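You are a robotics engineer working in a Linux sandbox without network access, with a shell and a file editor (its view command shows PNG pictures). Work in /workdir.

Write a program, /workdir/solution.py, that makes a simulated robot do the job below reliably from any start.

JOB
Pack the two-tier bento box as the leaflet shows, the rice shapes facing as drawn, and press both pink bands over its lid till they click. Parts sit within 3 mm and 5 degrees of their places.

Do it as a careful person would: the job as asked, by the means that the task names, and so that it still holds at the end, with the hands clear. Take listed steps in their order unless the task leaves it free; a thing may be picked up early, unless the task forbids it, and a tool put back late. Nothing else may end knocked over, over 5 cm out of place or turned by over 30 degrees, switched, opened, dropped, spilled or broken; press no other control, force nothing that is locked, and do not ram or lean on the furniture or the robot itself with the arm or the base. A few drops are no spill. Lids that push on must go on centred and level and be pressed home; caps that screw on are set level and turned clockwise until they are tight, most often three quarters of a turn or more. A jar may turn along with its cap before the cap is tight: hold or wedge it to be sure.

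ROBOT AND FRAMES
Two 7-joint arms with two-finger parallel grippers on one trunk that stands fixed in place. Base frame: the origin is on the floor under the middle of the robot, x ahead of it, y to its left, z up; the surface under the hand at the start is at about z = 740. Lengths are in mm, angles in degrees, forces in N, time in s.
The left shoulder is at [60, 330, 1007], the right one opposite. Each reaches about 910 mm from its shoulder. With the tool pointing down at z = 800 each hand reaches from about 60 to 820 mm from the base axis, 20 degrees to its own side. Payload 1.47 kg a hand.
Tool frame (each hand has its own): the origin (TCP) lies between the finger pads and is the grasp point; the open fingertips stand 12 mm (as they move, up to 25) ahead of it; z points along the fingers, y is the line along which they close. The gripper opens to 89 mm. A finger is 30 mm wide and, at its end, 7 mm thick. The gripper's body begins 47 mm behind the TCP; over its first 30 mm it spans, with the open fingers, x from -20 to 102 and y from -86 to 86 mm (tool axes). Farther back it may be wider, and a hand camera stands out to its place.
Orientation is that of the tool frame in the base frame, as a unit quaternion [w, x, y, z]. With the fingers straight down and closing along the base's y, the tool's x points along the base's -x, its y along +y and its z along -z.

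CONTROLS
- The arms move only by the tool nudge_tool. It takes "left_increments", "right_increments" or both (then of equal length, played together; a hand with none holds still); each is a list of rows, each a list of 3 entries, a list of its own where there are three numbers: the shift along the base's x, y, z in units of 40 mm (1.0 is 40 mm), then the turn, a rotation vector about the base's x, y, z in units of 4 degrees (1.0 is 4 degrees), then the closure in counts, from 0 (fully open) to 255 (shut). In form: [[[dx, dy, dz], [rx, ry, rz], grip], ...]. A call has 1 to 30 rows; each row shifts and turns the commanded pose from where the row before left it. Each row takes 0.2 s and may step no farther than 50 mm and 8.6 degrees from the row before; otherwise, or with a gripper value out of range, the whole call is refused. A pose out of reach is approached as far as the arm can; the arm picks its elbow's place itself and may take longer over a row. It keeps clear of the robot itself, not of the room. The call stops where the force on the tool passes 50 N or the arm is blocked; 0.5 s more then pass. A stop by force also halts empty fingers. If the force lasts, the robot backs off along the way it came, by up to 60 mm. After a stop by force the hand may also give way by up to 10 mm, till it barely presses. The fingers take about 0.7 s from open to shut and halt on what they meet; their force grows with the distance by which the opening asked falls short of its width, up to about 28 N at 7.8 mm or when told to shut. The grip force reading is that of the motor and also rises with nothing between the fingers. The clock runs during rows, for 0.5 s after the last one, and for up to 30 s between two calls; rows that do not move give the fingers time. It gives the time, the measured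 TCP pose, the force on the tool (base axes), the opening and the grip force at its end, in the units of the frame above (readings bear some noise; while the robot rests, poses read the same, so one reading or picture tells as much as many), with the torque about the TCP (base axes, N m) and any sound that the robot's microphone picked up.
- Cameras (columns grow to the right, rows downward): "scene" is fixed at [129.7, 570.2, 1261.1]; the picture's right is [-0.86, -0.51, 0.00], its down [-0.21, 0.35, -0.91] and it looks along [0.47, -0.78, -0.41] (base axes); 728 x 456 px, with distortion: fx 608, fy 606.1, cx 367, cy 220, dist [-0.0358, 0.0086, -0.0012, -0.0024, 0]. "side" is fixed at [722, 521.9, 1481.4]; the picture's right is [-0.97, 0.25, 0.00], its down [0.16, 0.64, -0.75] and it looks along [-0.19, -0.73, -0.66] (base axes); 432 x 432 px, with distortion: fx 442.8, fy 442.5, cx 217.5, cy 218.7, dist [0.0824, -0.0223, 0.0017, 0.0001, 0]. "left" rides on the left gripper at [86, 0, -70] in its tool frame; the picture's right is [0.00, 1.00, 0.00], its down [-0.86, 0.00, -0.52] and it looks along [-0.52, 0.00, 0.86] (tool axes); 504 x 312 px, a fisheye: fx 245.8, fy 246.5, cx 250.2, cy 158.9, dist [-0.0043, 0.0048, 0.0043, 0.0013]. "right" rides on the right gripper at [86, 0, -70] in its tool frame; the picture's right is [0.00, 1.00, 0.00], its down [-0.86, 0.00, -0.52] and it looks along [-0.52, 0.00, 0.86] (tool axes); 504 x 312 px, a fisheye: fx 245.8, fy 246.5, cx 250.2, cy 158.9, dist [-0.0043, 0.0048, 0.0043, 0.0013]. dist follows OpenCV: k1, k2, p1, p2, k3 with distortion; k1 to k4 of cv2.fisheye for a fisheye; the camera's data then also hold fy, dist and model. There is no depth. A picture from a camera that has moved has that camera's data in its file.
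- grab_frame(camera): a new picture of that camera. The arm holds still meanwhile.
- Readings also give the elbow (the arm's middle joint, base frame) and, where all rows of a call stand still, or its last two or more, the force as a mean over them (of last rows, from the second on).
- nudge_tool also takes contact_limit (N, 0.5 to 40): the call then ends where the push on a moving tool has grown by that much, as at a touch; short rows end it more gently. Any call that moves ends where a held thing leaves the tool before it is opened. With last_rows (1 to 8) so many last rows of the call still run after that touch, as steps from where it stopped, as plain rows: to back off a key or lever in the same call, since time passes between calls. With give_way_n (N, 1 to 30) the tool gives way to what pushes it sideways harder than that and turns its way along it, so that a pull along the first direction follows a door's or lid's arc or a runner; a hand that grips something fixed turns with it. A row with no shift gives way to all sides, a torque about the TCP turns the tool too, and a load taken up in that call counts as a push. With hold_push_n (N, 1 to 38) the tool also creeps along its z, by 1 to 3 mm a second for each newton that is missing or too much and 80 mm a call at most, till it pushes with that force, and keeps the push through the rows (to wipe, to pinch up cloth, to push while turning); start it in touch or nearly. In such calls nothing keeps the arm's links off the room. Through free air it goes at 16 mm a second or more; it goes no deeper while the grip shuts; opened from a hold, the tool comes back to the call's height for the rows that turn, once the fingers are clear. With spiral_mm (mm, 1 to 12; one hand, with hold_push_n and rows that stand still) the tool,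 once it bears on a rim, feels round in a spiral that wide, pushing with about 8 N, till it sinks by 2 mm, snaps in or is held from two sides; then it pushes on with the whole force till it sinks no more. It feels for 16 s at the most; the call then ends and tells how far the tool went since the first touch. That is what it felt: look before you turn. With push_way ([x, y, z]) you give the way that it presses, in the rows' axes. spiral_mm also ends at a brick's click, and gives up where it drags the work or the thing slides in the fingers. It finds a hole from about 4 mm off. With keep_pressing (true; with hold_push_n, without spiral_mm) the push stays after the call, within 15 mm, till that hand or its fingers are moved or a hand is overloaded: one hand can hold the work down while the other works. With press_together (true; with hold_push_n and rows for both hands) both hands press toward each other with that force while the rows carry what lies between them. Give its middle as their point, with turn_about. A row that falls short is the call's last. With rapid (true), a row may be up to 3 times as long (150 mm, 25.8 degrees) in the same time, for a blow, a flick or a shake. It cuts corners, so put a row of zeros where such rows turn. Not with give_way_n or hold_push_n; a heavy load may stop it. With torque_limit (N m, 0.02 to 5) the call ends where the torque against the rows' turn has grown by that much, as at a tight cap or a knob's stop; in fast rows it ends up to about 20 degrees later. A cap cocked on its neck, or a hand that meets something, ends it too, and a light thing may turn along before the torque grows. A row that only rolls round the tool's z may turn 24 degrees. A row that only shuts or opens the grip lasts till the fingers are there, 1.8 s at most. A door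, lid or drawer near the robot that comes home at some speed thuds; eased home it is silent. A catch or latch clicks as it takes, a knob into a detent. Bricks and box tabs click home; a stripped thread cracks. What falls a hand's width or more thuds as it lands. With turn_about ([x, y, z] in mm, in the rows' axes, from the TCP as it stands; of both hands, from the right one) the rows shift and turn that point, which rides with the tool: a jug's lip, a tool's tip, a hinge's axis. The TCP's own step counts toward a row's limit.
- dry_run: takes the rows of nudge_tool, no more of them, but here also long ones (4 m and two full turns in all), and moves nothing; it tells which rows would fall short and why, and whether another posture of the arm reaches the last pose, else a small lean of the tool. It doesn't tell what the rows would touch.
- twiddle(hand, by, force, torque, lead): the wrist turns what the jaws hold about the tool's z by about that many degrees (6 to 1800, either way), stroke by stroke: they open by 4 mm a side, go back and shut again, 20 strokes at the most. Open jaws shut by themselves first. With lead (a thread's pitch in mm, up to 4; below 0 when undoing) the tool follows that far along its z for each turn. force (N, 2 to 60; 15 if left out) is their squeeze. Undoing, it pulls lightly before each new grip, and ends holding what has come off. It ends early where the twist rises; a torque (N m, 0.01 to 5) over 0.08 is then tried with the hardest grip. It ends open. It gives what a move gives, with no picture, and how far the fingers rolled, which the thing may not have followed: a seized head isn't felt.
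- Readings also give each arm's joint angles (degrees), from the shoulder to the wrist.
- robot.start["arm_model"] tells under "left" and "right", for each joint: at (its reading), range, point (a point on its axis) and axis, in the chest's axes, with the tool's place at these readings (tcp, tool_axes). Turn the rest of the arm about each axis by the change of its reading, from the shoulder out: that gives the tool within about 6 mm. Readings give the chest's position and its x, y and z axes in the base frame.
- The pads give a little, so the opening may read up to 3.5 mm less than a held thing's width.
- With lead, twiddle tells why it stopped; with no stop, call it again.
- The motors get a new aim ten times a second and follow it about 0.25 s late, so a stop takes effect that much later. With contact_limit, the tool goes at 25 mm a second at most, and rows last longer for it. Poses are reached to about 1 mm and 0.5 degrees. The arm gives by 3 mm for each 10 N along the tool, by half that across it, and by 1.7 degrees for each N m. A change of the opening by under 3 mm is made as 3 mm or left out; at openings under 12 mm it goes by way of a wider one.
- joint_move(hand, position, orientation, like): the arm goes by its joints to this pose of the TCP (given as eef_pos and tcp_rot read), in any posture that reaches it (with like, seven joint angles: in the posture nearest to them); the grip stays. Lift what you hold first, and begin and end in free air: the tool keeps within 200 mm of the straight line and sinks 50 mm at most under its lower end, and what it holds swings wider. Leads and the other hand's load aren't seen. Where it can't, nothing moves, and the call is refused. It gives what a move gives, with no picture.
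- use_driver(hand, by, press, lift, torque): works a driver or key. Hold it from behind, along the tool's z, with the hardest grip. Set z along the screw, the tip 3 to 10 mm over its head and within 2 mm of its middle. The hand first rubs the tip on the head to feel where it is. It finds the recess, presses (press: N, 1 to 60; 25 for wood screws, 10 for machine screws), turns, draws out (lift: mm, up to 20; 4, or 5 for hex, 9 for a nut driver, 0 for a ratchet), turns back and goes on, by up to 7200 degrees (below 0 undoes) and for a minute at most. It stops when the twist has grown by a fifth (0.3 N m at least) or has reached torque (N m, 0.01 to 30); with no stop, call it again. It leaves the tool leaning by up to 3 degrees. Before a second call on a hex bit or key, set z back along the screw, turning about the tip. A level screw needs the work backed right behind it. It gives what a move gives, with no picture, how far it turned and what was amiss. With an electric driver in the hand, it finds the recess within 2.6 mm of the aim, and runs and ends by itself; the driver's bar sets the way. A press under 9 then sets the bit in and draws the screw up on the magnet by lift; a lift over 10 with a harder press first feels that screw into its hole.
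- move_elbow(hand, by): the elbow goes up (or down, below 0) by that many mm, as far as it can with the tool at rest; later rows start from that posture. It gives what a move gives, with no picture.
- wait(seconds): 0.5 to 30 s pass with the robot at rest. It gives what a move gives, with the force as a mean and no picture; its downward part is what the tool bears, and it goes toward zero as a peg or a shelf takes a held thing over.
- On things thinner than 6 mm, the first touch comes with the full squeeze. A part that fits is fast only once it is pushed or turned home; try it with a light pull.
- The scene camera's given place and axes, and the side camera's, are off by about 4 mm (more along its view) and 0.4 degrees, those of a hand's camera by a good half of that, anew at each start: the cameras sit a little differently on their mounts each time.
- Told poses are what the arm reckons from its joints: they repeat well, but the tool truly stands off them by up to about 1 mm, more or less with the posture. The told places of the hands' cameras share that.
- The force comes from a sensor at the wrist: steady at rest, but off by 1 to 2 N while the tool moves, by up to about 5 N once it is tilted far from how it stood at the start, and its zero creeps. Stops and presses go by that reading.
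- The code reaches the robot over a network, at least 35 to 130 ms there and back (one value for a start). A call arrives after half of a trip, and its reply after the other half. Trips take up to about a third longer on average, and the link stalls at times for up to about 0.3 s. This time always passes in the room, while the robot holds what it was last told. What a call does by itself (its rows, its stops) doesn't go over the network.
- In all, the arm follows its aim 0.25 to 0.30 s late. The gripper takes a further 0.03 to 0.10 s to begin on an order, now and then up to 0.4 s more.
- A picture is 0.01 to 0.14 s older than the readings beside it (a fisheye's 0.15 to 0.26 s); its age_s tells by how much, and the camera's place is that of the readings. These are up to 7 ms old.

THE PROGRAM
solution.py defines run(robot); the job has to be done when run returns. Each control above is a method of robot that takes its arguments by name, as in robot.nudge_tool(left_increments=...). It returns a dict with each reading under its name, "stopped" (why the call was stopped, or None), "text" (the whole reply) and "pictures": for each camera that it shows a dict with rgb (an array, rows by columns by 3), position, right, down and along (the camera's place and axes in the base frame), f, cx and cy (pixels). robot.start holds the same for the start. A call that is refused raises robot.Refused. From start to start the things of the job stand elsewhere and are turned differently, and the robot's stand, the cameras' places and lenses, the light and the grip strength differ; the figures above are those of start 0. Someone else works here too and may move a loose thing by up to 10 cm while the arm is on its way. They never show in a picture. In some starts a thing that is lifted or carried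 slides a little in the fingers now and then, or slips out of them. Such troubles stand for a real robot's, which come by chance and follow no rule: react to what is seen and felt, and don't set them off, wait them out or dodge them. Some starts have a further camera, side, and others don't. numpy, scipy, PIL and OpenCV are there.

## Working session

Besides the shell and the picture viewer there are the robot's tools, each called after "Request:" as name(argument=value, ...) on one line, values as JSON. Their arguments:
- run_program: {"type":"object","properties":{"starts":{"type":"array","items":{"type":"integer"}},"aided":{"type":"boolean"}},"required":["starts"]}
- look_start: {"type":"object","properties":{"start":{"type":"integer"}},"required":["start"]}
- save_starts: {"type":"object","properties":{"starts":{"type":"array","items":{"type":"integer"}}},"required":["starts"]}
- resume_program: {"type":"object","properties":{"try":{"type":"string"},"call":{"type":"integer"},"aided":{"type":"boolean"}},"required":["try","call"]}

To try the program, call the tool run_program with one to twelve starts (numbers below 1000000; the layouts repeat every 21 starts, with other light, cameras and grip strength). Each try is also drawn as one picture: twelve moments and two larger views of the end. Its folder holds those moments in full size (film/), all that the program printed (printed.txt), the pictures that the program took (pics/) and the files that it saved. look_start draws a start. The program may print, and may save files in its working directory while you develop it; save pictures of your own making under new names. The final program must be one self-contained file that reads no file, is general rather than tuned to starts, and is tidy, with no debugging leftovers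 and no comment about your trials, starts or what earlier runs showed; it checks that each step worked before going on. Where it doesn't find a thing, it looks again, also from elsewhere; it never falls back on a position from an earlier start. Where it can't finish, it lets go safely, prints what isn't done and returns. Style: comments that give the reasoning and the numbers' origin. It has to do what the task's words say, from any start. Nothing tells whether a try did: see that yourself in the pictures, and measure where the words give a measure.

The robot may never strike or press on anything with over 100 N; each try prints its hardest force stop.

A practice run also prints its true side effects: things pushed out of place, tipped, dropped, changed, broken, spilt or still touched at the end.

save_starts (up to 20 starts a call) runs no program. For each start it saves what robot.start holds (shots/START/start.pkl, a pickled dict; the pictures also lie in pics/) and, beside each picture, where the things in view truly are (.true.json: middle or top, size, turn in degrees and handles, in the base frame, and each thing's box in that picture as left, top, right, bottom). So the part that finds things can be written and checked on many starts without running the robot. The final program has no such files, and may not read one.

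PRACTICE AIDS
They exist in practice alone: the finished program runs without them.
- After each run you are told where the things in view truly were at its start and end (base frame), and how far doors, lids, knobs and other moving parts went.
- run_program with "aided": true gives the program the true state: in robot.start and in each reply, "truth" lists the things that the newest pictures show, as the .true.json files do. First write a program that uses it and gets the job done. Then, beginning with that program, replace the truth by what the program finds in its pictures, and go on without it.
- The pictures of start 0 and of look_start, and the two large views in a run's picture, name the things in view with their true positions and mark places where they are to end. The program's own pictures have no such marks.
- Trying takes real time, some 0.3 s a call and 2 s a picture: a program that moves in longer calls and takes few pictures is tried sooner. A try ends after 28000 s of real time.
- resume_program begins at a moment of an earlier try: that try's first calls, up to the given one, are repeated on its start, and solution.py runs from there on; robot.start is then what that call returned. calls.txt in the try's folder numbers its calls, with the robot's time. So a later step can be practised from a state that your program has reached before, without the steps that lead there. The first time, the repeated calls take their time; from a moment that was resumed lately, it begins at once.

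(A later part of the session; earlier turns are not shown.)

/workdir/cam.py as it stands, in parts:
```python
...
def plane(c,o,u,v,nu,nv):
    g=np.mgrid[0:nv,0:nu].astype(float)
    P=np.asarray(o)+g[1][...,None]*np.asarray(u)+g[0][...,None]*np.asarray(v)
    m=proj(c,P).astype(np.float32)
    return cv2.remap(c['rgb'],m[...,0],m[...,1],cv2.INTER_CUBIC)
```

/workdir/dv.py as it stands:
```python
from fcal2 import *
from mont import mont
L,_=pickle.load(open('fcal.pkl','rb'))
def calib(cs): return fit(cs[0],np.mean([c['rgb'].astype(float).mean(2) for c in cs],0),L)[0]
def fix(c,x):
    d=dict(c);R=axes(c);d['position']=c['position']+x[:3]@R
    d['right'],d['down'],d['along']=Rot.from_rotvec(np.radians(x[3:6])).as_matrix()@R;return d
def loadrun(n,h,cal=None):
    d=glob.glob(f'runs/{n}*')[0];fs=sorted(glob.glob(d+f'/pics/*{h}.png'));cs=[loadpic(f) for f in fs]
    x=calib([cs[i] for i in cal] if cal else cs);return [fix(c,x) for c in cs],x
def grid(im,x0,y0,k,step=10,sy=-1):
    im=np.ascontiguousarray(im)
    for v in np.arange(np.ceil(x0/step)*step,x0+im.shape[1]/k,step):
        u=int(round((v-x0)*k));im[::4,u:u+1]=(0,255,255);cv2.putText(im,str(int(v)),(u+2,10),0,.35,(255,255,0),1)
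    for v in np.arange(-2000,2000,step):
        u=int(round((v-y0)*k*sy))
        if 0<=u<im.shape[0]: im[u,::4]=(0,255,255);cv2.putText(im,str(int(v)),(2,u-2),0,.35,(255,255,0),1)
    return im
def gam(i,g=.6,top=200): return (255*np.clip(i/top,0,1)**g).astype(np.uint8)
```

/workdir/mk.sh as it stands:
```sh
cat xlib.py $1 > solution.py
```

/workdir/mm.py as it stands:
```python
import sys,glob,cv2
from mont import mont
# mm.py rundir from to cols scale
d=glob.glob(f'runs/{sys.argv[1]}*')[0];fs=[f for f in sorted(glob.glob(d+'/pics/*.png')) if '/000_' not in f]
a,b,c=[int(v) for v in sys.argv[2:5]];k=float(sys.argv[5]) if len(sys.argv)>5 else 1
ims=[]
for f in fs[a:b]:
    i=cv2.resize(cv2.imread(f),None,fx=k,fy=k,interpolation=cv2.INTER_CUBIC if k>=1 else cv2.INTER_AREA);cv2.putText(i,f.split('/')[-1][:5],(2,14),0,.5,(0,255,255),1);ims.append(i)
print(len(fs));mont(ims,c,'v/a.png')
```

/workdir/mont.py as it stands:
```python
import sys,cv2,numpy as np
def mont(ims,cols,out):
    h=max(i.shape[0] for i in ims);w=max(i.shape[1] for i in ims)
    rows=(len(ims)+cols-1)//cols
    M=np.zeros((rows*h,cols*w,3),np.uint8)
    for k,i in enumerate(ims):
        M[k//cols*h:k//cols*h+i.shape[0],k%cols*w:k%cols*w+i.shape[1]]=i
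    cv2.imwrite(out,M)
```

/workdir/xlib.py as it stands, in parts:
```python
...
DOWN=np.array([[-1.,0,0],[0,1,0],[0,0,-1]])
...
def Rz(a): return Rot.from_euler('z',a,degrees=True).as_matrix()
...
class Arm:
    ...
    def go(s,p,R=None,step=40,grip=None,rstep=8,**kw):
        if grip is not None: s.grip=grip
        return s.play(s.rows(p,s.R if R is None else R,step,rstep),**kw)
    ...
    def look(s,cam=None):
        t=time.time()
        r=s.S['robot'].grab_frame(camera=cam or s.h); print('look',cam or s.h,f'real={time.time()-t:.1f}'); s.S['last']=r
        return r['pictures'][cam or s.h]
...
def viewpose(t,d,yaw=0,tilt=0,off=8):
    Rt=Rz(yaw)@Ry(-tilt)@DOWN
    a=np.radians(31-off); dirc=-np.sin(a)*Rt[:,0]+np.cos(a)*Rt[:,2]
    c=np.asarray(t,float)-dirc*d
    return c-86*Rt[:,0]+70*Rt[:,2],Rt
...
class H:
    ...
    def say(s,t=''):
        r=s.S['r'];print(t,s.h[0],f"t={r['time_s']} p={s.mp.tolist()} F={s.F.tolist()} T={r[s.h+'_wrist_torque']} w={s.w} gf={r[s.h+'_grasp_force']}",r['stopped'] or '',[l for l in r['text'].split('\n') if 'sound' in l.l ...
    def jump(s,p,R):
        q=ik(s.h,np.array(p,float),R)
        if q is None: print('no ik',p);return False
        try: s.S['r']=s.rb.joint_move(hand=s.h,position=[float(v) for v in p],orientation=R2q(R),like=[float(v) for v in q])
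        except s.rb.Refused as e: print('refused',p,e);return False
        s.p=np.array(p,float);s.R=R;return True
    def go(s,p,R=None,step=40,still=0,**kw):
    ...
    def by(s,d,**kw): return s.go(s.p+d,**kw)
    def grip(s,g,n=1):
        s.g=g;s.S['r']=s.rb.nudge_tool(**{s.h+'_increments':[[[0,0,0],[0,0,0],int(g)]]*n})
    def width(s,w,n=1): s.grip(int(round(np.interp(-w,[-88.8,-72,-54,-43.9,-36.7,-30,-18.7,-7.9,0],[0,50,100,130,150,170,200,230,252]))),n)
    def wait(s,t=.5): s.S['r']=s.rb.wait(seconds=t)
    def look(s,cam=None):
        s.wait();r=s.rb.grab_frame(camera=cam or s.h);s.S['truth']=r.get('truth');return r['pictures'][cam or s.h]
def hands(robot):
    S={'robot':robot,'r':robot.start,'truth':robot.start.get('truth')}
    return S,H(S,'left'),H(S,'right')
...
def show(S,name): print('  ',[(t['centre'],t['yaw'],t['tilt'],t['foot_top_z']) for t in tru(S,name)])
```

View /workdir/v/a.png

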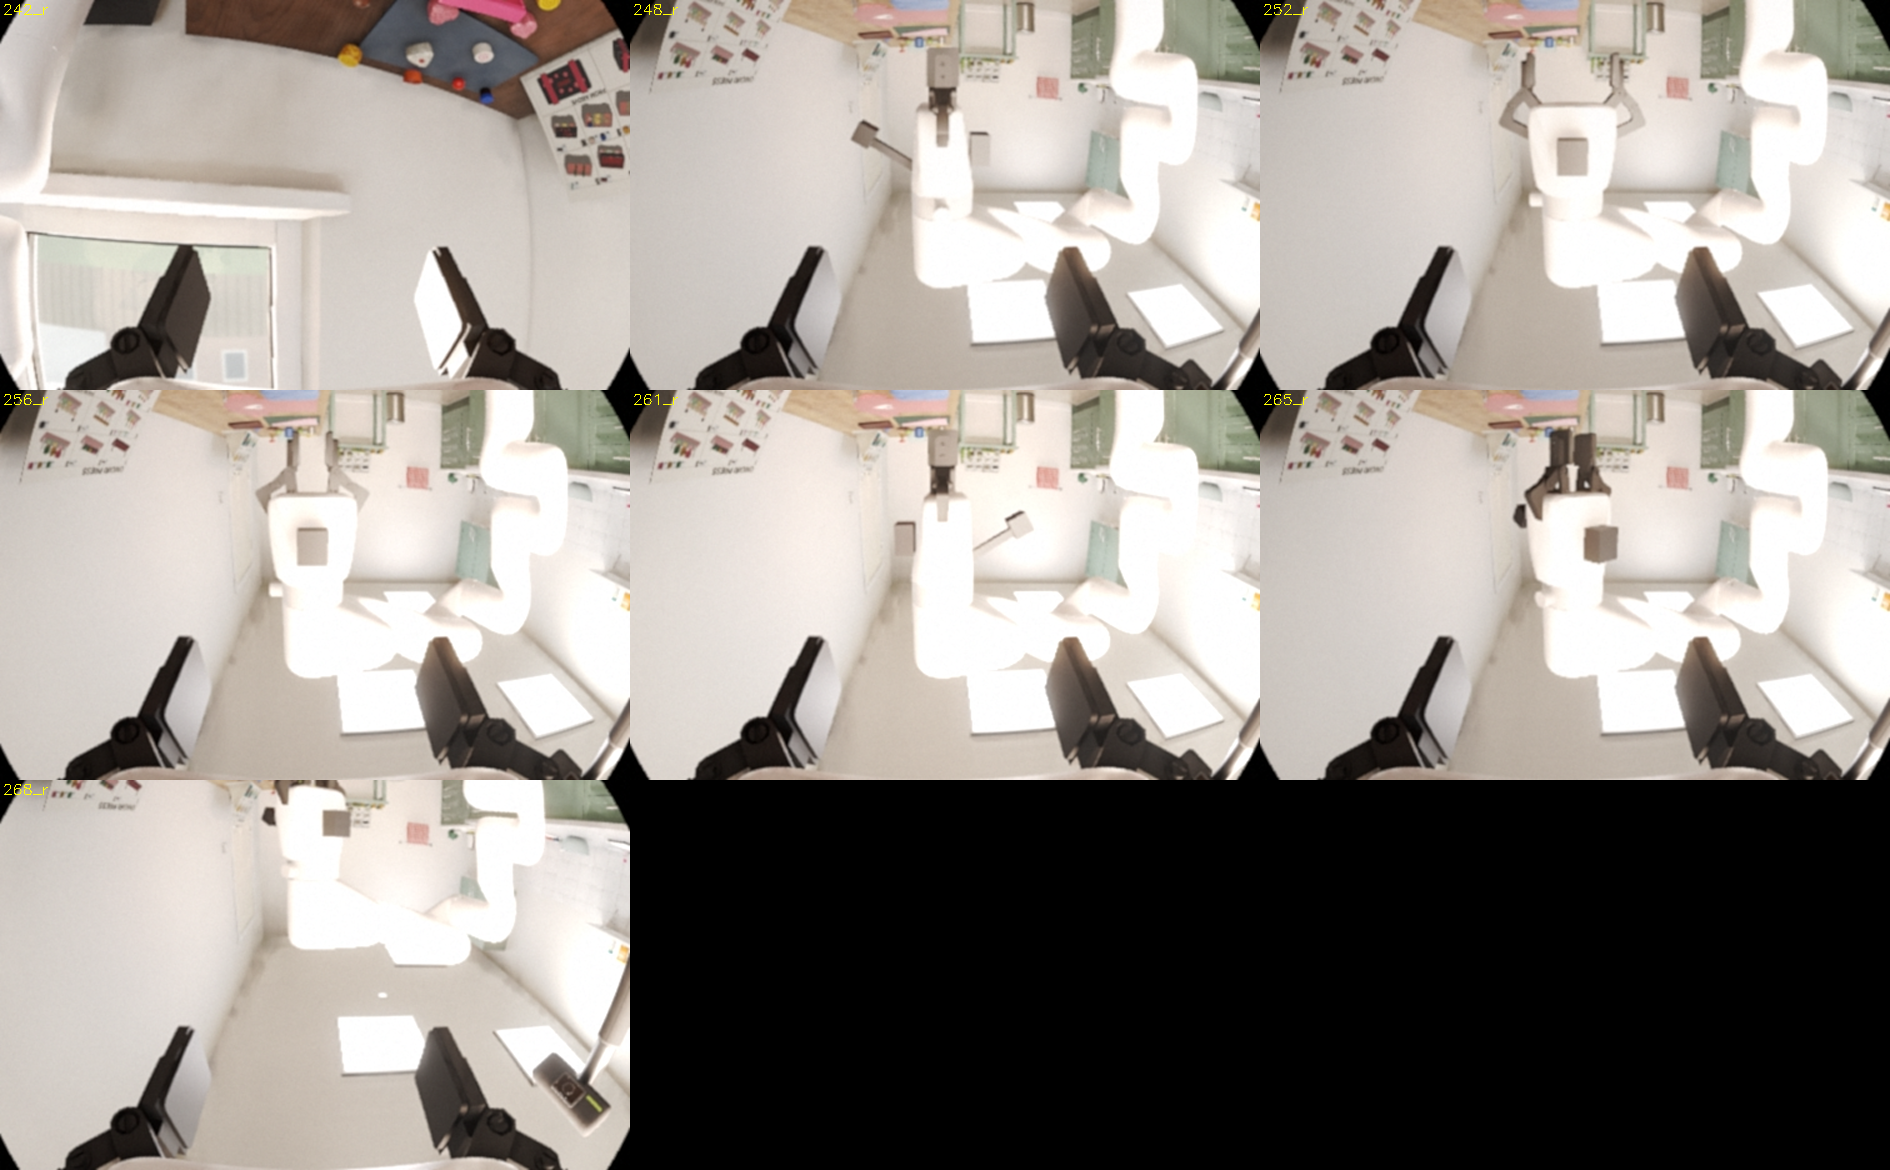

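```bash
cd /workdir; cat > t.py <<'E'
from dv import *
cs,x=loadrun('019','right',[2,3,4]);print(x)
ims=[]
k=2.6
for i in (5,6,7,8):
    c=cs[i]
    im=plane(c,[430-130,170,1030+330],[1/k,0,0],[0,0,-1/k],int(260*k),int(370*k))
    im=(255*(im/255.)**3).astype(np.uint8)
    ims.append(grid(im[:,:,::-1],-130,330,k,20))
mont(ims,4,'v/a.png')
E
python t.py
```

```text
[ 0.99404234 -0.49738307 -2.63186928  0.26250284  0.67456978  0.36967938]
```

View /workdir/v/a.png

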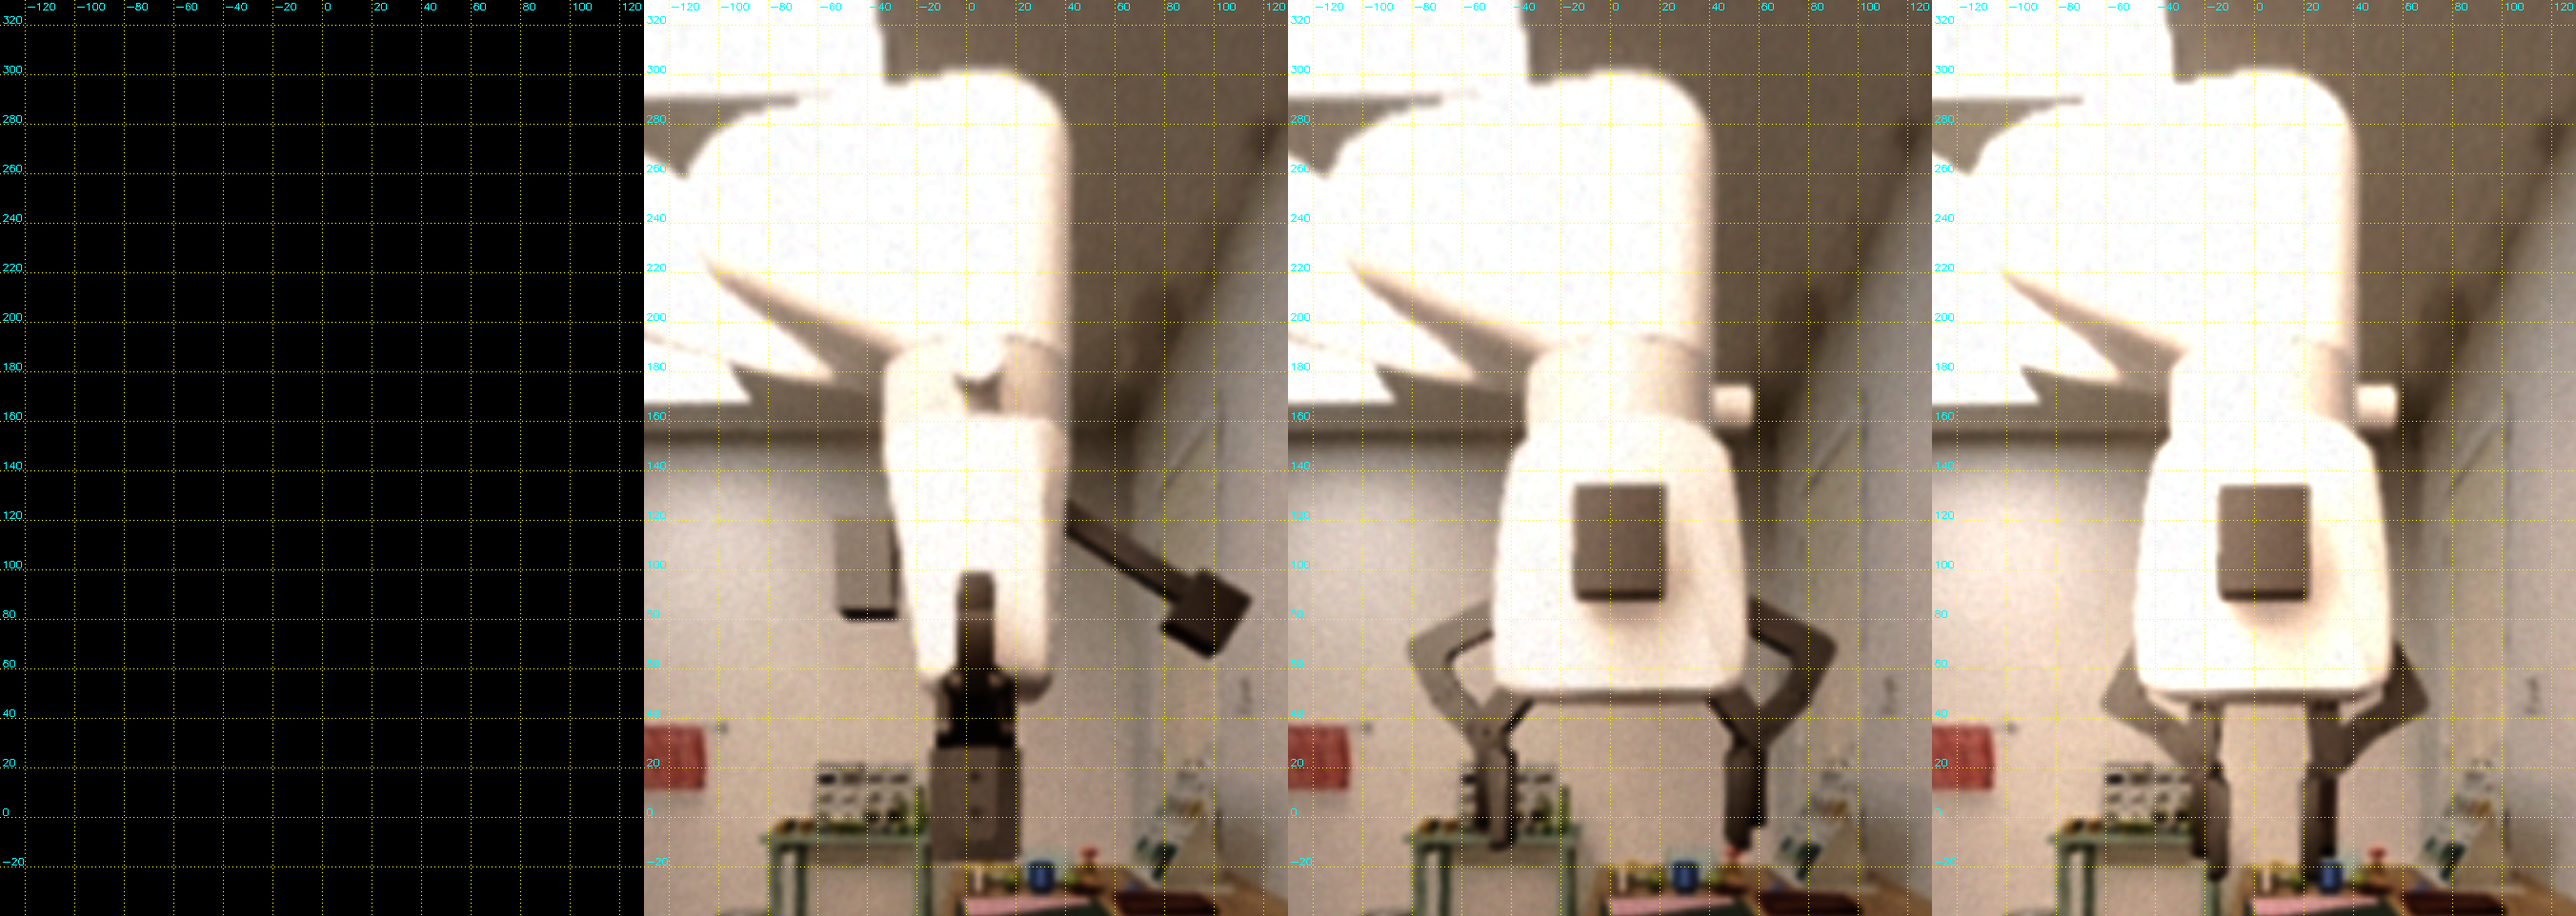

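```bash
cd /workdir
cat > e15.py <<'E'
def views(l):
    for t,d,y,k in(((519,90,785),170,-90,50),((519,90,785),170,-30,50),((519,37,830),230,0,55)):
        p,R=viewpose(t,d,y,k);l.jump(p+[0,0,120],R);l.go(p,R);l.look();l.by([0,0,120])
    l.jump([320,380,1000],Rz(270)@DOWN)
def run(robot):
    S,l,r=hands(robot);R=r.R
    r.jump([400,-250,1050],R);views(l)
    r.jump([519,37,960],R);r.width(36);r.go([519,37,850-5+24.5]);r.grip(255);r.say('grip')
    r.by([0,0,8],step=1,contact_limit=6);r.say('pull');r.look();show(S,'bento')
    r.by([0,0,-20],step=1,contact_limit=6);r.say('down')
    for f in(15,25,38):
        S['r']=robot.nudge_tool(right_increments=[[[0,0,0],[0,0,0],255]]*10,hold_push_n=f);r.say(str(f));print([k for k in S['r']['text'].split('\n') if not k.startswith(('left','right','chest','time'))])
    r.p=r.mp;r.width(36);r.by([0,0,100]);r.jump([400,-250,1050],R);views(l)
E
sh mk.sh e15.py
```

```text
(no output)
```

Request:
resume_program(try="019_start12", call=196, aided=true)

```text
start 12: the program ran to its end; ended at 304 s after 47 calls; force stops 0; side effects: none; picture: runs/020_start12/film.png
truly, at the start (base frame, mm): bento box middle [464.0, 36.0, 762.0], turned -180.0 degrees; upper bento tier middle [789.0, 164.0, 766.0], turned 175.0 degrees; bento lid middle [801.0, -148.0, 760.0], turned -91.0 degrees; green divider middle [620.0, 145.0, 764.0], turned -90.0 degrees; green divider middle [620.0, 105.0, 764.0], turned -90.0 degrees; green divider middle [620.0, 65.0, 764.0], turned -90.0 degrees; green divider middle [620.0, 25.0, 764.0], turned -90.0 degrees; heart onigiri middle [561.0, -265.0, 762.0], turned -113.0 degrees; heart onigiri middle [707.0, -218.0, 753.0], turned 57.0 degrees; triangle onigiri middle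 [605.0, -377.0, 762.0], turned 109.0 degrees; orange food cup middle [641.0, -74.0, 750.0], turned 65.0 degrees; omelette roll middle [678.0, -147.0, 753.0], turned -118.0 degrees; orange food cup middle [652.0, -454.0, 755.0], turned -92.0 degrees; omelette roll middle [506.0, -441.0, 758.0], turned -163.0 degrees; cherry tomato middle [744.0, -416.0, 761.0], turned -71.0 degrees; meatball middle [460.0, -312.0, 752.0], turned 158.0 degrees
truly, at the end (base frame, mm): bento box middle [472.0, 41.0, 762.0], turned -180.0 degrees; upper bento tier middle [472.0, 42.0, 804.0], turned -180.0 degrees; bento lid middle [471.0, 41.0, 843.0], turned -180.0 degrees; green divider middle [620.0, 145.0, 764.0], turned -90.0 degrees; green divider middle [620.0, 105.0, 764.0], turned -90.0 degrees; green divider middle [620.0, 65.0, 764.0], turned -90.0 degrees; green divider middle [620.0, 25.0, 764.0], turned -90.0 degrees; heart onigiri middle [561.0, -265.0, 762.0], turned -113.0 degrees; heart onigiri middle [707.0, -218.0, 753.0], turned 57.0 degrees; triangle onigiri middle [605.0, -377.0, 762.0], turned 109.0 degrees; orange food cup middle [318.0, -252.0, 750.0], turned 79.0 degrees; omelette roll middle [678.0, -147.0, 753.0], turned -118.0 degrees; orange food cup middle [652.0, -454.0, 755.0], turned -92.0 degrees; omelette roll middle [506.0, -441.0, 758.0], turned -163.0 degrees; cherry tomato middle [744.0, -416.0, 761.0], turned -71.0 degrees; meatball middle [460.0, -312.0, 752.0], turned 158.0 degrees
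grip r t=266.1 p=[519.6, 40.3, 879.6] F=[-3.5, 0.2, 14.8] T=[0.02, 0.22, 0.03] w=0.0 gf=22.7  
pull r t=268.3 p=[519.5, 38.3, 879.7] F=[-0.1, 1.1, 4.2] T=[0.01, 0.04, 0.0] w=0.0 gf=22.9  
   [([482.0, 40.0, 762.0], -179.0, 0, [740.0, 785.0]), ([483.0, 40.0, 804.0], -179.0, 0, [779.0, 830.0]), ([483.0, 40.0, 843.0], -179.0, 0, [824.0, 863.0])]
down r t=271.1 p=[519.5, 38.1, 879.7] F=[-0.4, -0.1, 1.7] T=[0.02, -0.03, 0.0] w=0.0 gf=22.6 stopped in row 5 (right hand): the force on the tool changed by as much as was asked; the commanded pose now lies on the row's line, as far along as the tool got 
15 r t=273.7 p=[520.2, 38.4, 879.7] F=[-4.2, -2.5, 14.7] T=[-0.01, 0.23, 0.02] w=0.0 gf=22.9  
['stops so far: 2']
25 r t=276.3 p=[521.3, 39.3, 879.8] F=[-5.7, -4.3, 25.3] T=[-0.05, 0.4, 0.06] w=0.0 gf=23.1  
['stops so far: 2']
38 r t=279.0 p=[522.9, 40.6, 879.7] F=[-8.3, -7.3, 38.5] T=[-0.12, 0.63, 0.1] w=0.0 gf=22.2  
['stops so far: 2']
```

```bash
cd /workdir; python mm.py 020 0 7 3 1.3
```

```text
7
```

View /workdir/v/a.png

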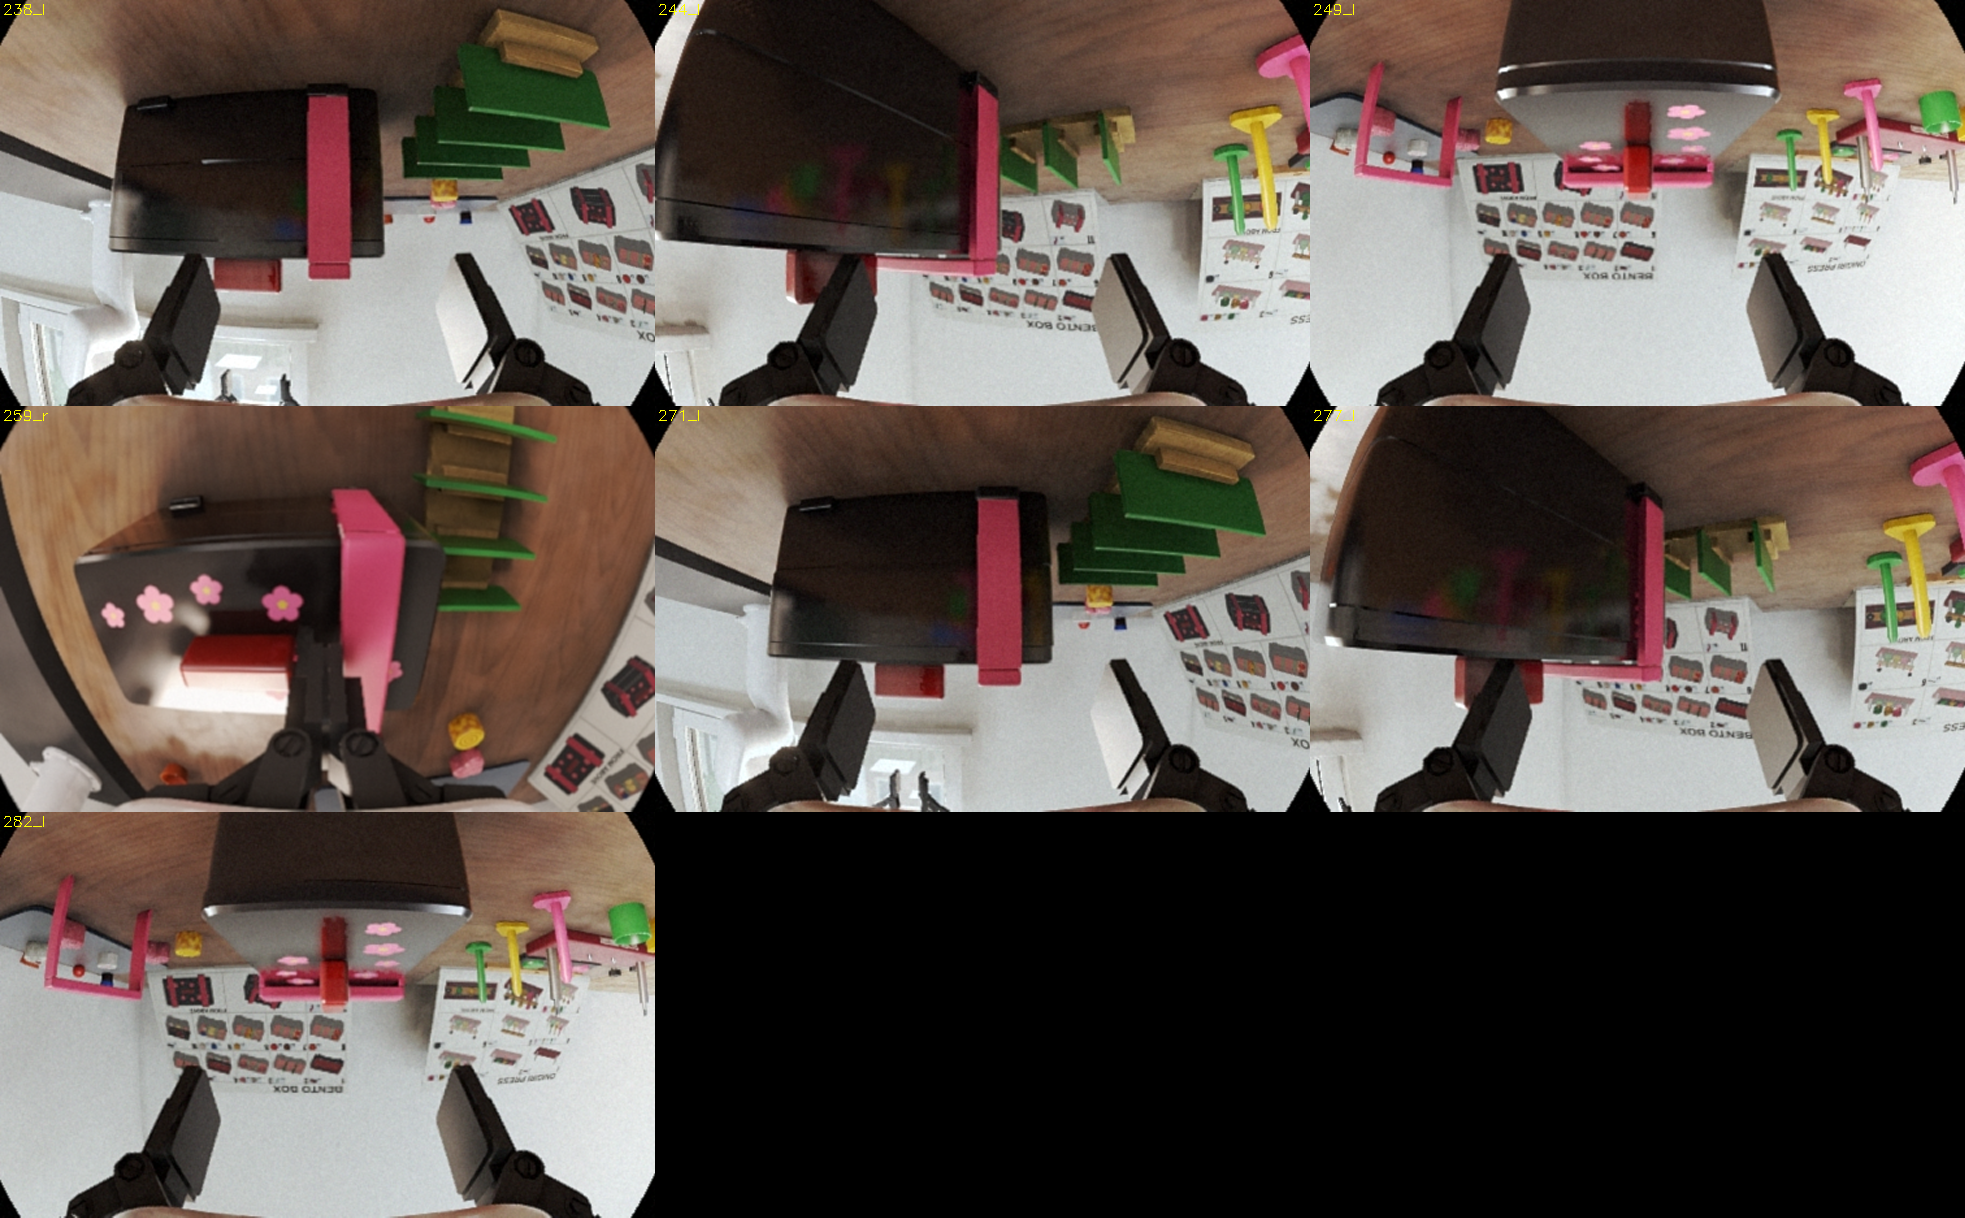

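```bash
cd /workdir; cat > t.py <<'E'
from dv import *
cs,x=loadrun('020','left');print(x)
ims=[]
k=7
for i in (3,4):
    c=cs[i]
    im=plane(c,[480,41+53,870],[1/k,0,0],[0,0,-1/k],int(100*k),int(140*k))
    ims.append(grid(gam(im[:,:,::-1],.5,150),480,870,k,10))
c=cs[5];im=plane(c,[516,41+65,870],[0,-1/k,0],[0,0,-1/k],int(130*k),int(140*k));ims.append(grid(gam(im[:,:,::-1],.6,220),-65,870,k,10))
mont(ims,3,'v/a.png')
E
python t.py
```

```text
[-1.23759448  1.37790536 -1.9874106   0.21481415 -0.05589322 -0.0939772 ]
```

View /workdir/v/a.png

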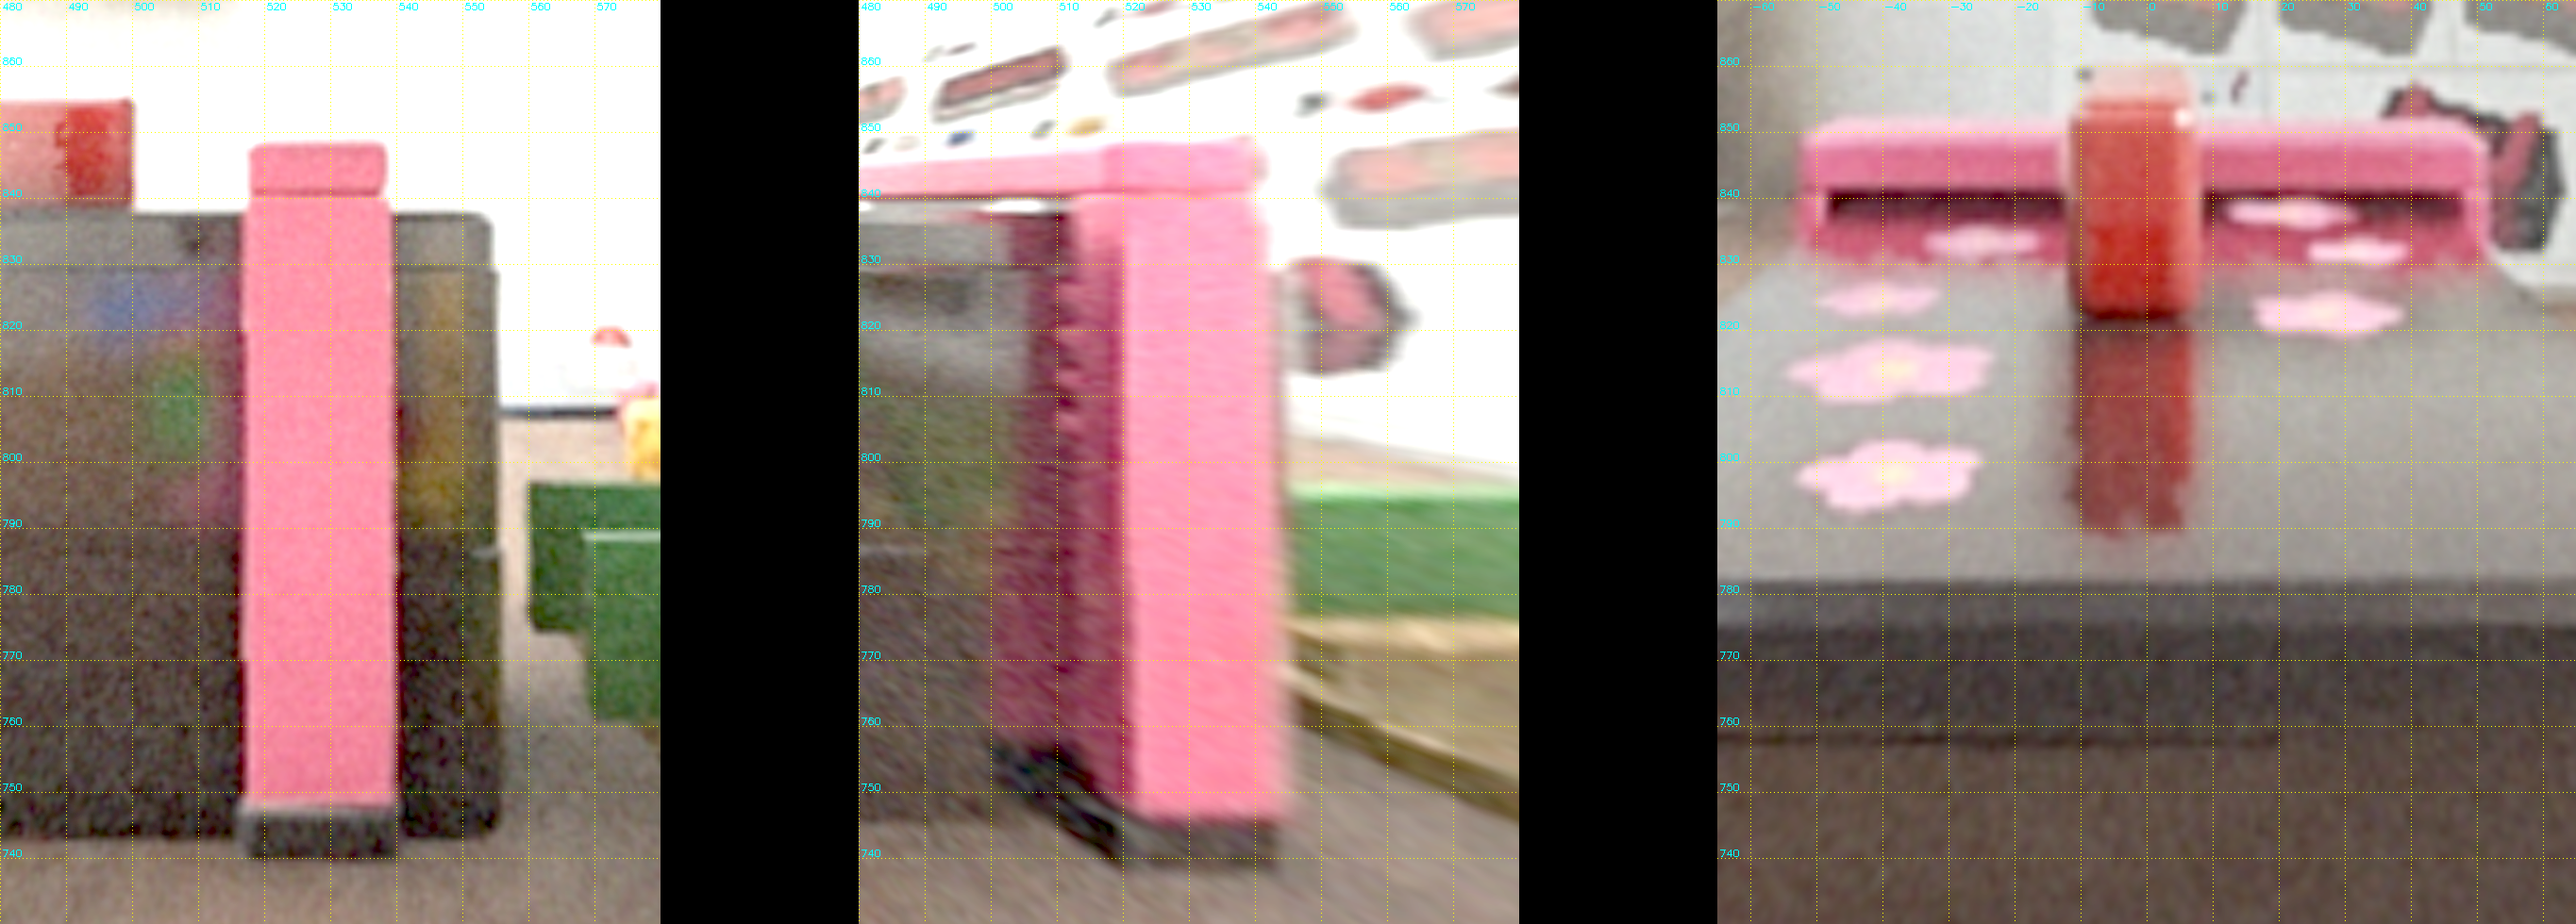

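```bash
cd /workdir; cut -c1-330 runs/018_start12/printed.txt; sed -n '125,183p' runs/018_start12/calls.txt | tr '\n' ';'
```

```text
grip r t=204.9 p=[544.6, -75.1, 853.5] F=[0.2, -0.2, 0.3] T=[0.03, 0.02, 0.0] w=21.9 gf=27.6  
a r t=216.7 p=[519.1, 36.7, 880.4] F=[0.0, 0.0, -0.2] T=[0.0, 0.0, 0.01] w=21.9 gf=28.2  
b r t=220.0 p=[519.6, 37.1, 864.0] F=[0.1, 0.4, 0.3] T=[-0.02, -0.03, 0.0] w=21.9 gf=26.9 stopped in row 7 (right hand): the force on the tool changed by as much as was asked; the commanded pose now lies on the row's line, as far along as the tool got 
['stopped', 'text', 'time_s', 'chest position', 'chest axes', 'stops so far', 'truth', 'pictures']
10 r t=222.6 p=[520.0, 37.4, 864.0] F=[0.2, 0.1, 0.6] T=[0.0, 0.02, 0.01] w=21.9 gf=27.7 stopped in row 5 (right hand): the force on the tool changed by as much as was asked; the commanded pose now lies on the row's line, as far along as the tool got 
['time_s: 222.6', 'left_eef_pos: [320.4, 380.2, 1000.0]'] None None
20 r t=224.5 p=[520.3, 37.8, 863.9] F=[-4.2, -4.4, 18.3] T=[-0.22, 0.37, 0.04] w=21.9 gf=28.4  
['time_s: 224.5', 'left_eef_pos: [320.0, 380.1, 1000.2]'] None None
35 r t=226.3 p=[521.8, 39.2, 863.9] F=[-7.8, -7.1, 35.0] T=[-0.45, 0.7, 0.05] w=21.9 gf=28.1  
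['time_s: 226.3', 'left_eef_pos: [319.7, 380.2, 1000.1]'] None None
pull r t=227.5 p=[521.9, 39.3, 863.9] F=[-6.1, -5.4, 30.5] T=[-0.43, 0.61, 0.05] w=21.9 gf=27.6  
   [([466.0, 39.0, 762.0], -179.0, 0, [740.0, 785.0]), ([466.0, 39.0, 804.0], -179.0, 0, [779.0, 830.0]), ([466.0, 40.0, 843.0], -179.0, 0, [824.0, 863.0])]
grip r t=236.9 p=[534.5, -179.7, 853.3] F=[0.0, 0.0, 0.3] T=[0.0, 0.0, 0.01] w=21.9 gf=28.4  
a r t=244.9 p=[411.0, 39.7, 952.1] F=[0.4, -0.1, 0.6] T=[0.03, 0.05, -0.01] w=21.9 gf=28.2 stopped in row 3 (right hand): the force on the tool changed by as much as was asked; the commanded pose now lies on the row's line, as far along as the tool got 
b r t=247.2 p=[411.4, 39.7, 952.1] F=[0.0, 0.2, 0.5] T=[0.01, -0.02, 0.0] w=21.9 gf=27.9 stopped in row 3 (right hand): the force on the tool changed by as much as was asked; the commanded pose now lies on the row's line, as far along as the tool got 
['stopped', 'text', 'time_s', 'chest position', 'chest axes', 'stops so far', 'truth', 'pictures']
10 r t=250.0 p=[412.0, 39.9, 951.5] F=[0.2, -0.2, 0.3] T=[0.01, 0.04, 0.01] w=21.9 gf=28.3 stopped in row 5 (right hand): the force on the tool changed by as much as was asked; the commanded pose now lies on the row's line, as far along as the tool got 
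['time_s: 250.0', 'left_eef_pos: [320.3, 380.1, 1000.0]'] None None
20 r t=251.8 p=[412.9, 39.9, 950.8] F=[-2.5, -5.3, 16.2] T=[0.32, 0.21, 0.12] w=21.9 gf=27.9  
['time_s: 251.8', 'left_eef_pos: [320.0, 379.9, 1000.2]'] None None
35 r t=253.6 p=[413.8, 39.4, 934.1] F=[1.1, -2.4, 8.5] T=[0.41, -0.01, -0.06] w=21.9 gf=28.1  
['time_s: 253.6', 'left_eef_pos: [320.2, 380.0, 1000.1]'] None None
pull r t=254.8 p=[413.4, 39.7, 933.9] F=[1.7, -0.6, 4.1] T=[0.27, -0.04, -0.09] w=21.9 gf=27.9  
   [([454.0, 89.0, 762.0], 159.0, 0, [740.0, 785.0]), ([455.0, 90.0, 804.0], 159.0, 0, [779.0, 830.0]), ([454.0, 91.0, 843.0], 159.0, 0, [824.0, 863.0])]
j r t=261.0 p=[379.9, -285.1, 929.8] F=[-0.2, -0.3, 0.5] T=[0.01, 0.01, 0.01] w=29.6 gf=0.1  
[-16.3, -22.1, 3.5, 148.3, 36.6, 66.9, -121.7] [0.9, -310.3, 1298.0]
x r t=265.2 p=[383.0, -283.0, 852.4] F=[-0.1, -0.1, 0.4] T=[0.01, 0.02, 0.01] w=29.6 gf=0.0 stopped in row 7 (right hand): the arm was blocked (hand on something outside); the commanded pose is now the measured one 
[-13.7, -11.8, 3.9, 152.9, 42.6, 53.3, -131.0] [51.9, -324.2, 1305.1]
j r t=270.9 p=[605.1, -377.4, 919.5] F=[0.2, 0.0, 0.0] T=[0.01, 0.02, 0.01] w=29.6 gf=0.0  
[-4.4, 17.1, -0.7, 103.1, 0.5, 59.9, 65.5]
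x r t=276.6 p=[610.2, -375.6, 807.4] F=[0.2, 0.1, 0.1] T=[0.01, 0.02, 0.0] w=29.6 gf=0.1 stopped in row 8 (right hand): the force on the tool changed by as much as was asked; the commanded pose now lies on the row's line, as far along as the tool got 
[-4.0, 26.8, -0.9, 109.0, 0.9, 43.6, 65.0] [239.1, -343.2, 1244.9]
125 134.8 s joint_move;126 138.7 s joint_move;127 139.9 s nudge_tool;128 141.3 s nudge_tool;129 142.5 s nudge_tool;130 143.8 s nudge_tool;131 145.1 s nudge_tool;132 147.7 s nudge_tool;133 148.7 s nudge_tool;134 151.0 s nudge_tool;135 152.0 s nudge_tool;136 153.2 s nudge_tool;137 156.6 s joint_move;138 159.0 s joint_move;139 160.4 s nudge_tool;140 161.5 s wait;141 161.6 s grab_frame;142 163.6 s nudge_tool;143 164.7 s wait;144 164.7 s grab_frame;145 167.2 s nudge_tool;146 168.9 s nudge_tool;147 170.3 s nudge_tool;148 171.4 s wait;149 171.5 s grab_frame;150 173.1 s nudge_tool;151 176.0 s joint_move;152 177.0 s nudge_tool;153 178.1 s wait;154 178.2 s grab_frame;155 180.6 s nudge_tool;156 181.8 s nudge_tool;157 183.0 s nudge_tool;158 184.1 s wait;159 184.1 s grab_frame;160 188.5 s joint_move;161 189.6 s wait;162 189.7 s grab_frame;163 194.8 s joint_move;164 195.9 s wait;165 196.0 s grab_frame;166 198.8 s joint_move;167 199.8 s wait;168 201.4 s joint_move;169 202.6 s nudge_tool;170 203.9 s nudge_tool;171 204.9 s nudge_tool;172 206.1 s nudge_tool;173 207.2 s wait;174 207.3 s grab_frame;175 211.1 s nudge_tool;176 211.9 s nudge_tool;177 213.0 s wait;178 213.1 s grab_frame;179 216.7 s nudge_tool;180 217.8 s wait;181 217.9 s grab_frame;182 220.0 s nudge_tool;183 221.0 s wait;
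```

```bash
cd /workdir; cat > e16.py <<'E'
def ex(S): print('   ',[k for k in S['r']['text'].split('\n') if not k.startswith(('left','right','chest','time','stops so'))],[k for k in S['r'] if 'left' not in k and 'right' not in k and k not in('stopped','text','time_s','chest position','chest axes','stops so far','truth','pictures')])
def run(robot):
    S,l,r=hands(robot);r.g=255
    r.by([0,0,8],step=2);r.wait();r.say('pull');ex(S);r.look();show(S,'bento')
    r.by([0,0,-10],step=2,contact_limit=3);r.width(30);ex(S)
    r.go([r.p[0],r.p[1],871]);r.grip(255);r.say('grip');ex(S)
    r.by([0,0,6],step=2);r.wait();r.say('pull');ex(S)
    r.by([0,0,-14],step=2,contact_limit=2);r.say('down');ex(S)
    for f in(4,8,15,25,38):
        S['r']=robot.nudge_tool(right_increments=[[[0,0,0],[0,0,0],255]]*8,hold_push_n=f);r.say(str(f));ex(S)
    r.look();show(S,'bento')
    r.p=r.mp;r.by([0,0,12],step=2);r.wait();r.say('pull');ex(S);r.look();show(S,'bento')
E
sh mk.sh e16.py
```

```text
(no output)
```

Request:
resume_program(try="018_start12", call=183, aided=true)

```text
start 12: the program ran to its end; ended at 250 s after 22 calls; force stops 0; side effects: bento band0 is still touched; picture: runs/021_start12/film.png
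truly, at the start (base frame, mm): bento box middle [464.0, 36.0, 762.0], turned -180.0 degrees; upper bento tier middle [789.0, 164.0, 766.0], turned 175.0 degrees; bento lid middle [801.0, -148.0, 760.0], turned -91.0 degrees; green divider middle [620.0, 145.0, 764.0], turned -90.0 degrees; green divider middle [620.0, 105.0, 764.0], turned -90.0 degrees; green divider middle [620.0, 65.0, 764.0], turned -90.0 degrees; green divider middle [620.0, 25.0, 764.0], turned -90.0 degrees; heart onigiri middle [561.0, -265.0, 762.0], turned -113.0 degrees; heart onigiri middle [707.0, -218.0, 753.0], turned 57.0 degrees; triangle onigiri middle [605.0, -377.0, 762.0], turned 109.0 degrees; orange food cup middle [641.0, -74.0, 750.0], turned 65.0 degrees; omelette roll middle [678.0, -147.0, 753.0], turned -118.0 degrees; orange food cup middle [652.0, -454.0, 755.0], turned -92.0 degrees; omelette roll middle [506.0, -441.0, 758.0], turned -163.0 degrees; cherry tomato middle [744.0, -416.0, 761.0], turned -71.0 degrees; meatball middle [460.0, -312.0, 752.0], turned 158.0 degrees
truly, at the end (base frame, mm): bento box middle [468.0, 41.0, 762.0], turned -179.0 degrees; upper bento tier middle [468.0, 41.0, 804.0], turned -179.0 degrees; bento lid middle [468.0, 42.0, 843.0], turned -179.0 degrees; green divider middle [620.0, 145.0, 764.0], turned -90.0 degrees; green divider middle [620.0, 105.0, 764.0], turned -90.0 degrees; green divider middle [620.0, 65.0, 764.0], turned -90.0 degrees; green divider middle [620.0, 25.0, 764.0], turned -90.0 degrees; heart onigiri middle [561.0, -265.0, 762.0], turned -113.0 degrees; heart onigiri middle [707.0, -218.0, 753.0], turned 57.0 degrees; triangle onigiri middle [605.0, -377.0, 762.0], turned 109.0 degrees; orange food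 cup middle [318.0, -252.0, 750.0], turned 79.0 degrees; omelette roll middle [678.0, -147.0, 753.0], turned -118.0 degrees; orange food cup middle [652.0, -454.0, 755.0], turned -92.0 degrees; omelette roll middle [506.0, -441.0, 758.0], turned -163.0 degrees; cherry tomato middle [744.0, -416.0, 761.0], turned -71.0 degrees; meatball middle [460.0, -312.0, 752.0], turned 158.0 degrees
pull r t=223.5 p=[519.6, 37.0, 872.1] F=[0.0, 0.2, -0.2] T=[-0.03, 0.0, 0.0] w=21.9 gf=28.0  
    [] []
   [([464.0, 37.0, 762.0], -180.0, 0, [740.0, 785.0]), ([464.0, 38.0, 804.0], -179.0, 0, [779.0, 830.0]), ([464.0, 38.0, 843.0], -179.0, 0, [824.0, 863.0])]
    [] []
grip r t=229.3 p=[519.4, 36.6, 871.0] F=[-0.1, 0.0, 0.0] T=[0.01, -0.01, -0.01] w=21.9 gf=27.8  
    [] []
pull r t=231.7 p=[519.5, 36.7, 876.7] F=[0.0, 0.0, 0.0] T=[0.01, 0.0, 0.0] w=21.9 gf=28.3  
    [] []
down r t=233.3 p=[519.6, 37.0, 871.2] F=[-0.1, -0.2, 0.5] T=[0.04, 0.0, 0.0] w=21.9 gf=27.6 stopped in row 5 (right hand): the force on the tool changed by as much as was asked; the commanded pose now lies on the row's line, as far along as the tool got 
    ["stopped in row 5 (right hand): the force on the tool changed by as much as was asked; the commanded pose now lies on the row's line, as far along as the tool got"] []
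4 r t=235.5 p=[519.9, 37.1, 871.1] F=[-0.7, -0.9, 3.8] T=[-0.04, 0.06, 0.01] w=21.9 gf=27.6  
    [] []
8 r t=237.7 p=[519.8, 37.2, 871.1] F=[-1.0, -1.2, 6.4] T=[-0.09, 0.11, 0.0] w=21.9 gf=28.5  
    [] []
15 r t=240.0 p=[520.6, 37.8, 870.9] F=[-2.4, -2.6, 14.9] T=[-0.26, 0.28, 0.0] w=21.9 gf=28.1  
    [] []
25 r t=242.2 p=[522.0, 38.7, 869.4] F=[-5.5, -5.9, 24.7] T=[-0.15, 0.14, 0.03] w=21.9 gf=27.9  
    ['heard: snap'] ['heard']
38 r t=244.4 p=[523.6, 40.3, 868.2] F=[-7.1, -6.9, 37.1] T=[-0.12, 0.22, 0.04] w=21.9 gf=27.6  
    [] []
   [([468.0, 41.0, 762.0], -179.0, 0, [740.0, 785.0]), ([468.0, 41.0, 804.0], -179.0, 0, [779.0, 830.0]), ([468.0, 41.0, 843.0], -179.0, 0, [824.0, 863.0])]
pull r t=248.5 p=[523.8, 40.5, 868.1] F=[0.7, -0.1, 18.3] T=[0.05, -0.17, 0.02] w=21.9 gf=28.0  
    [] []
   [([468.0, 41.0, 762.0], -179.0, 0, [740.0, 785.0]), ([468.0, 41.0, 804.0], -179.0, 0, [779.0, 830.0]), ([468.0, 42.0, 843.0], -179.0, 0, [824.0, 863.0])]
```

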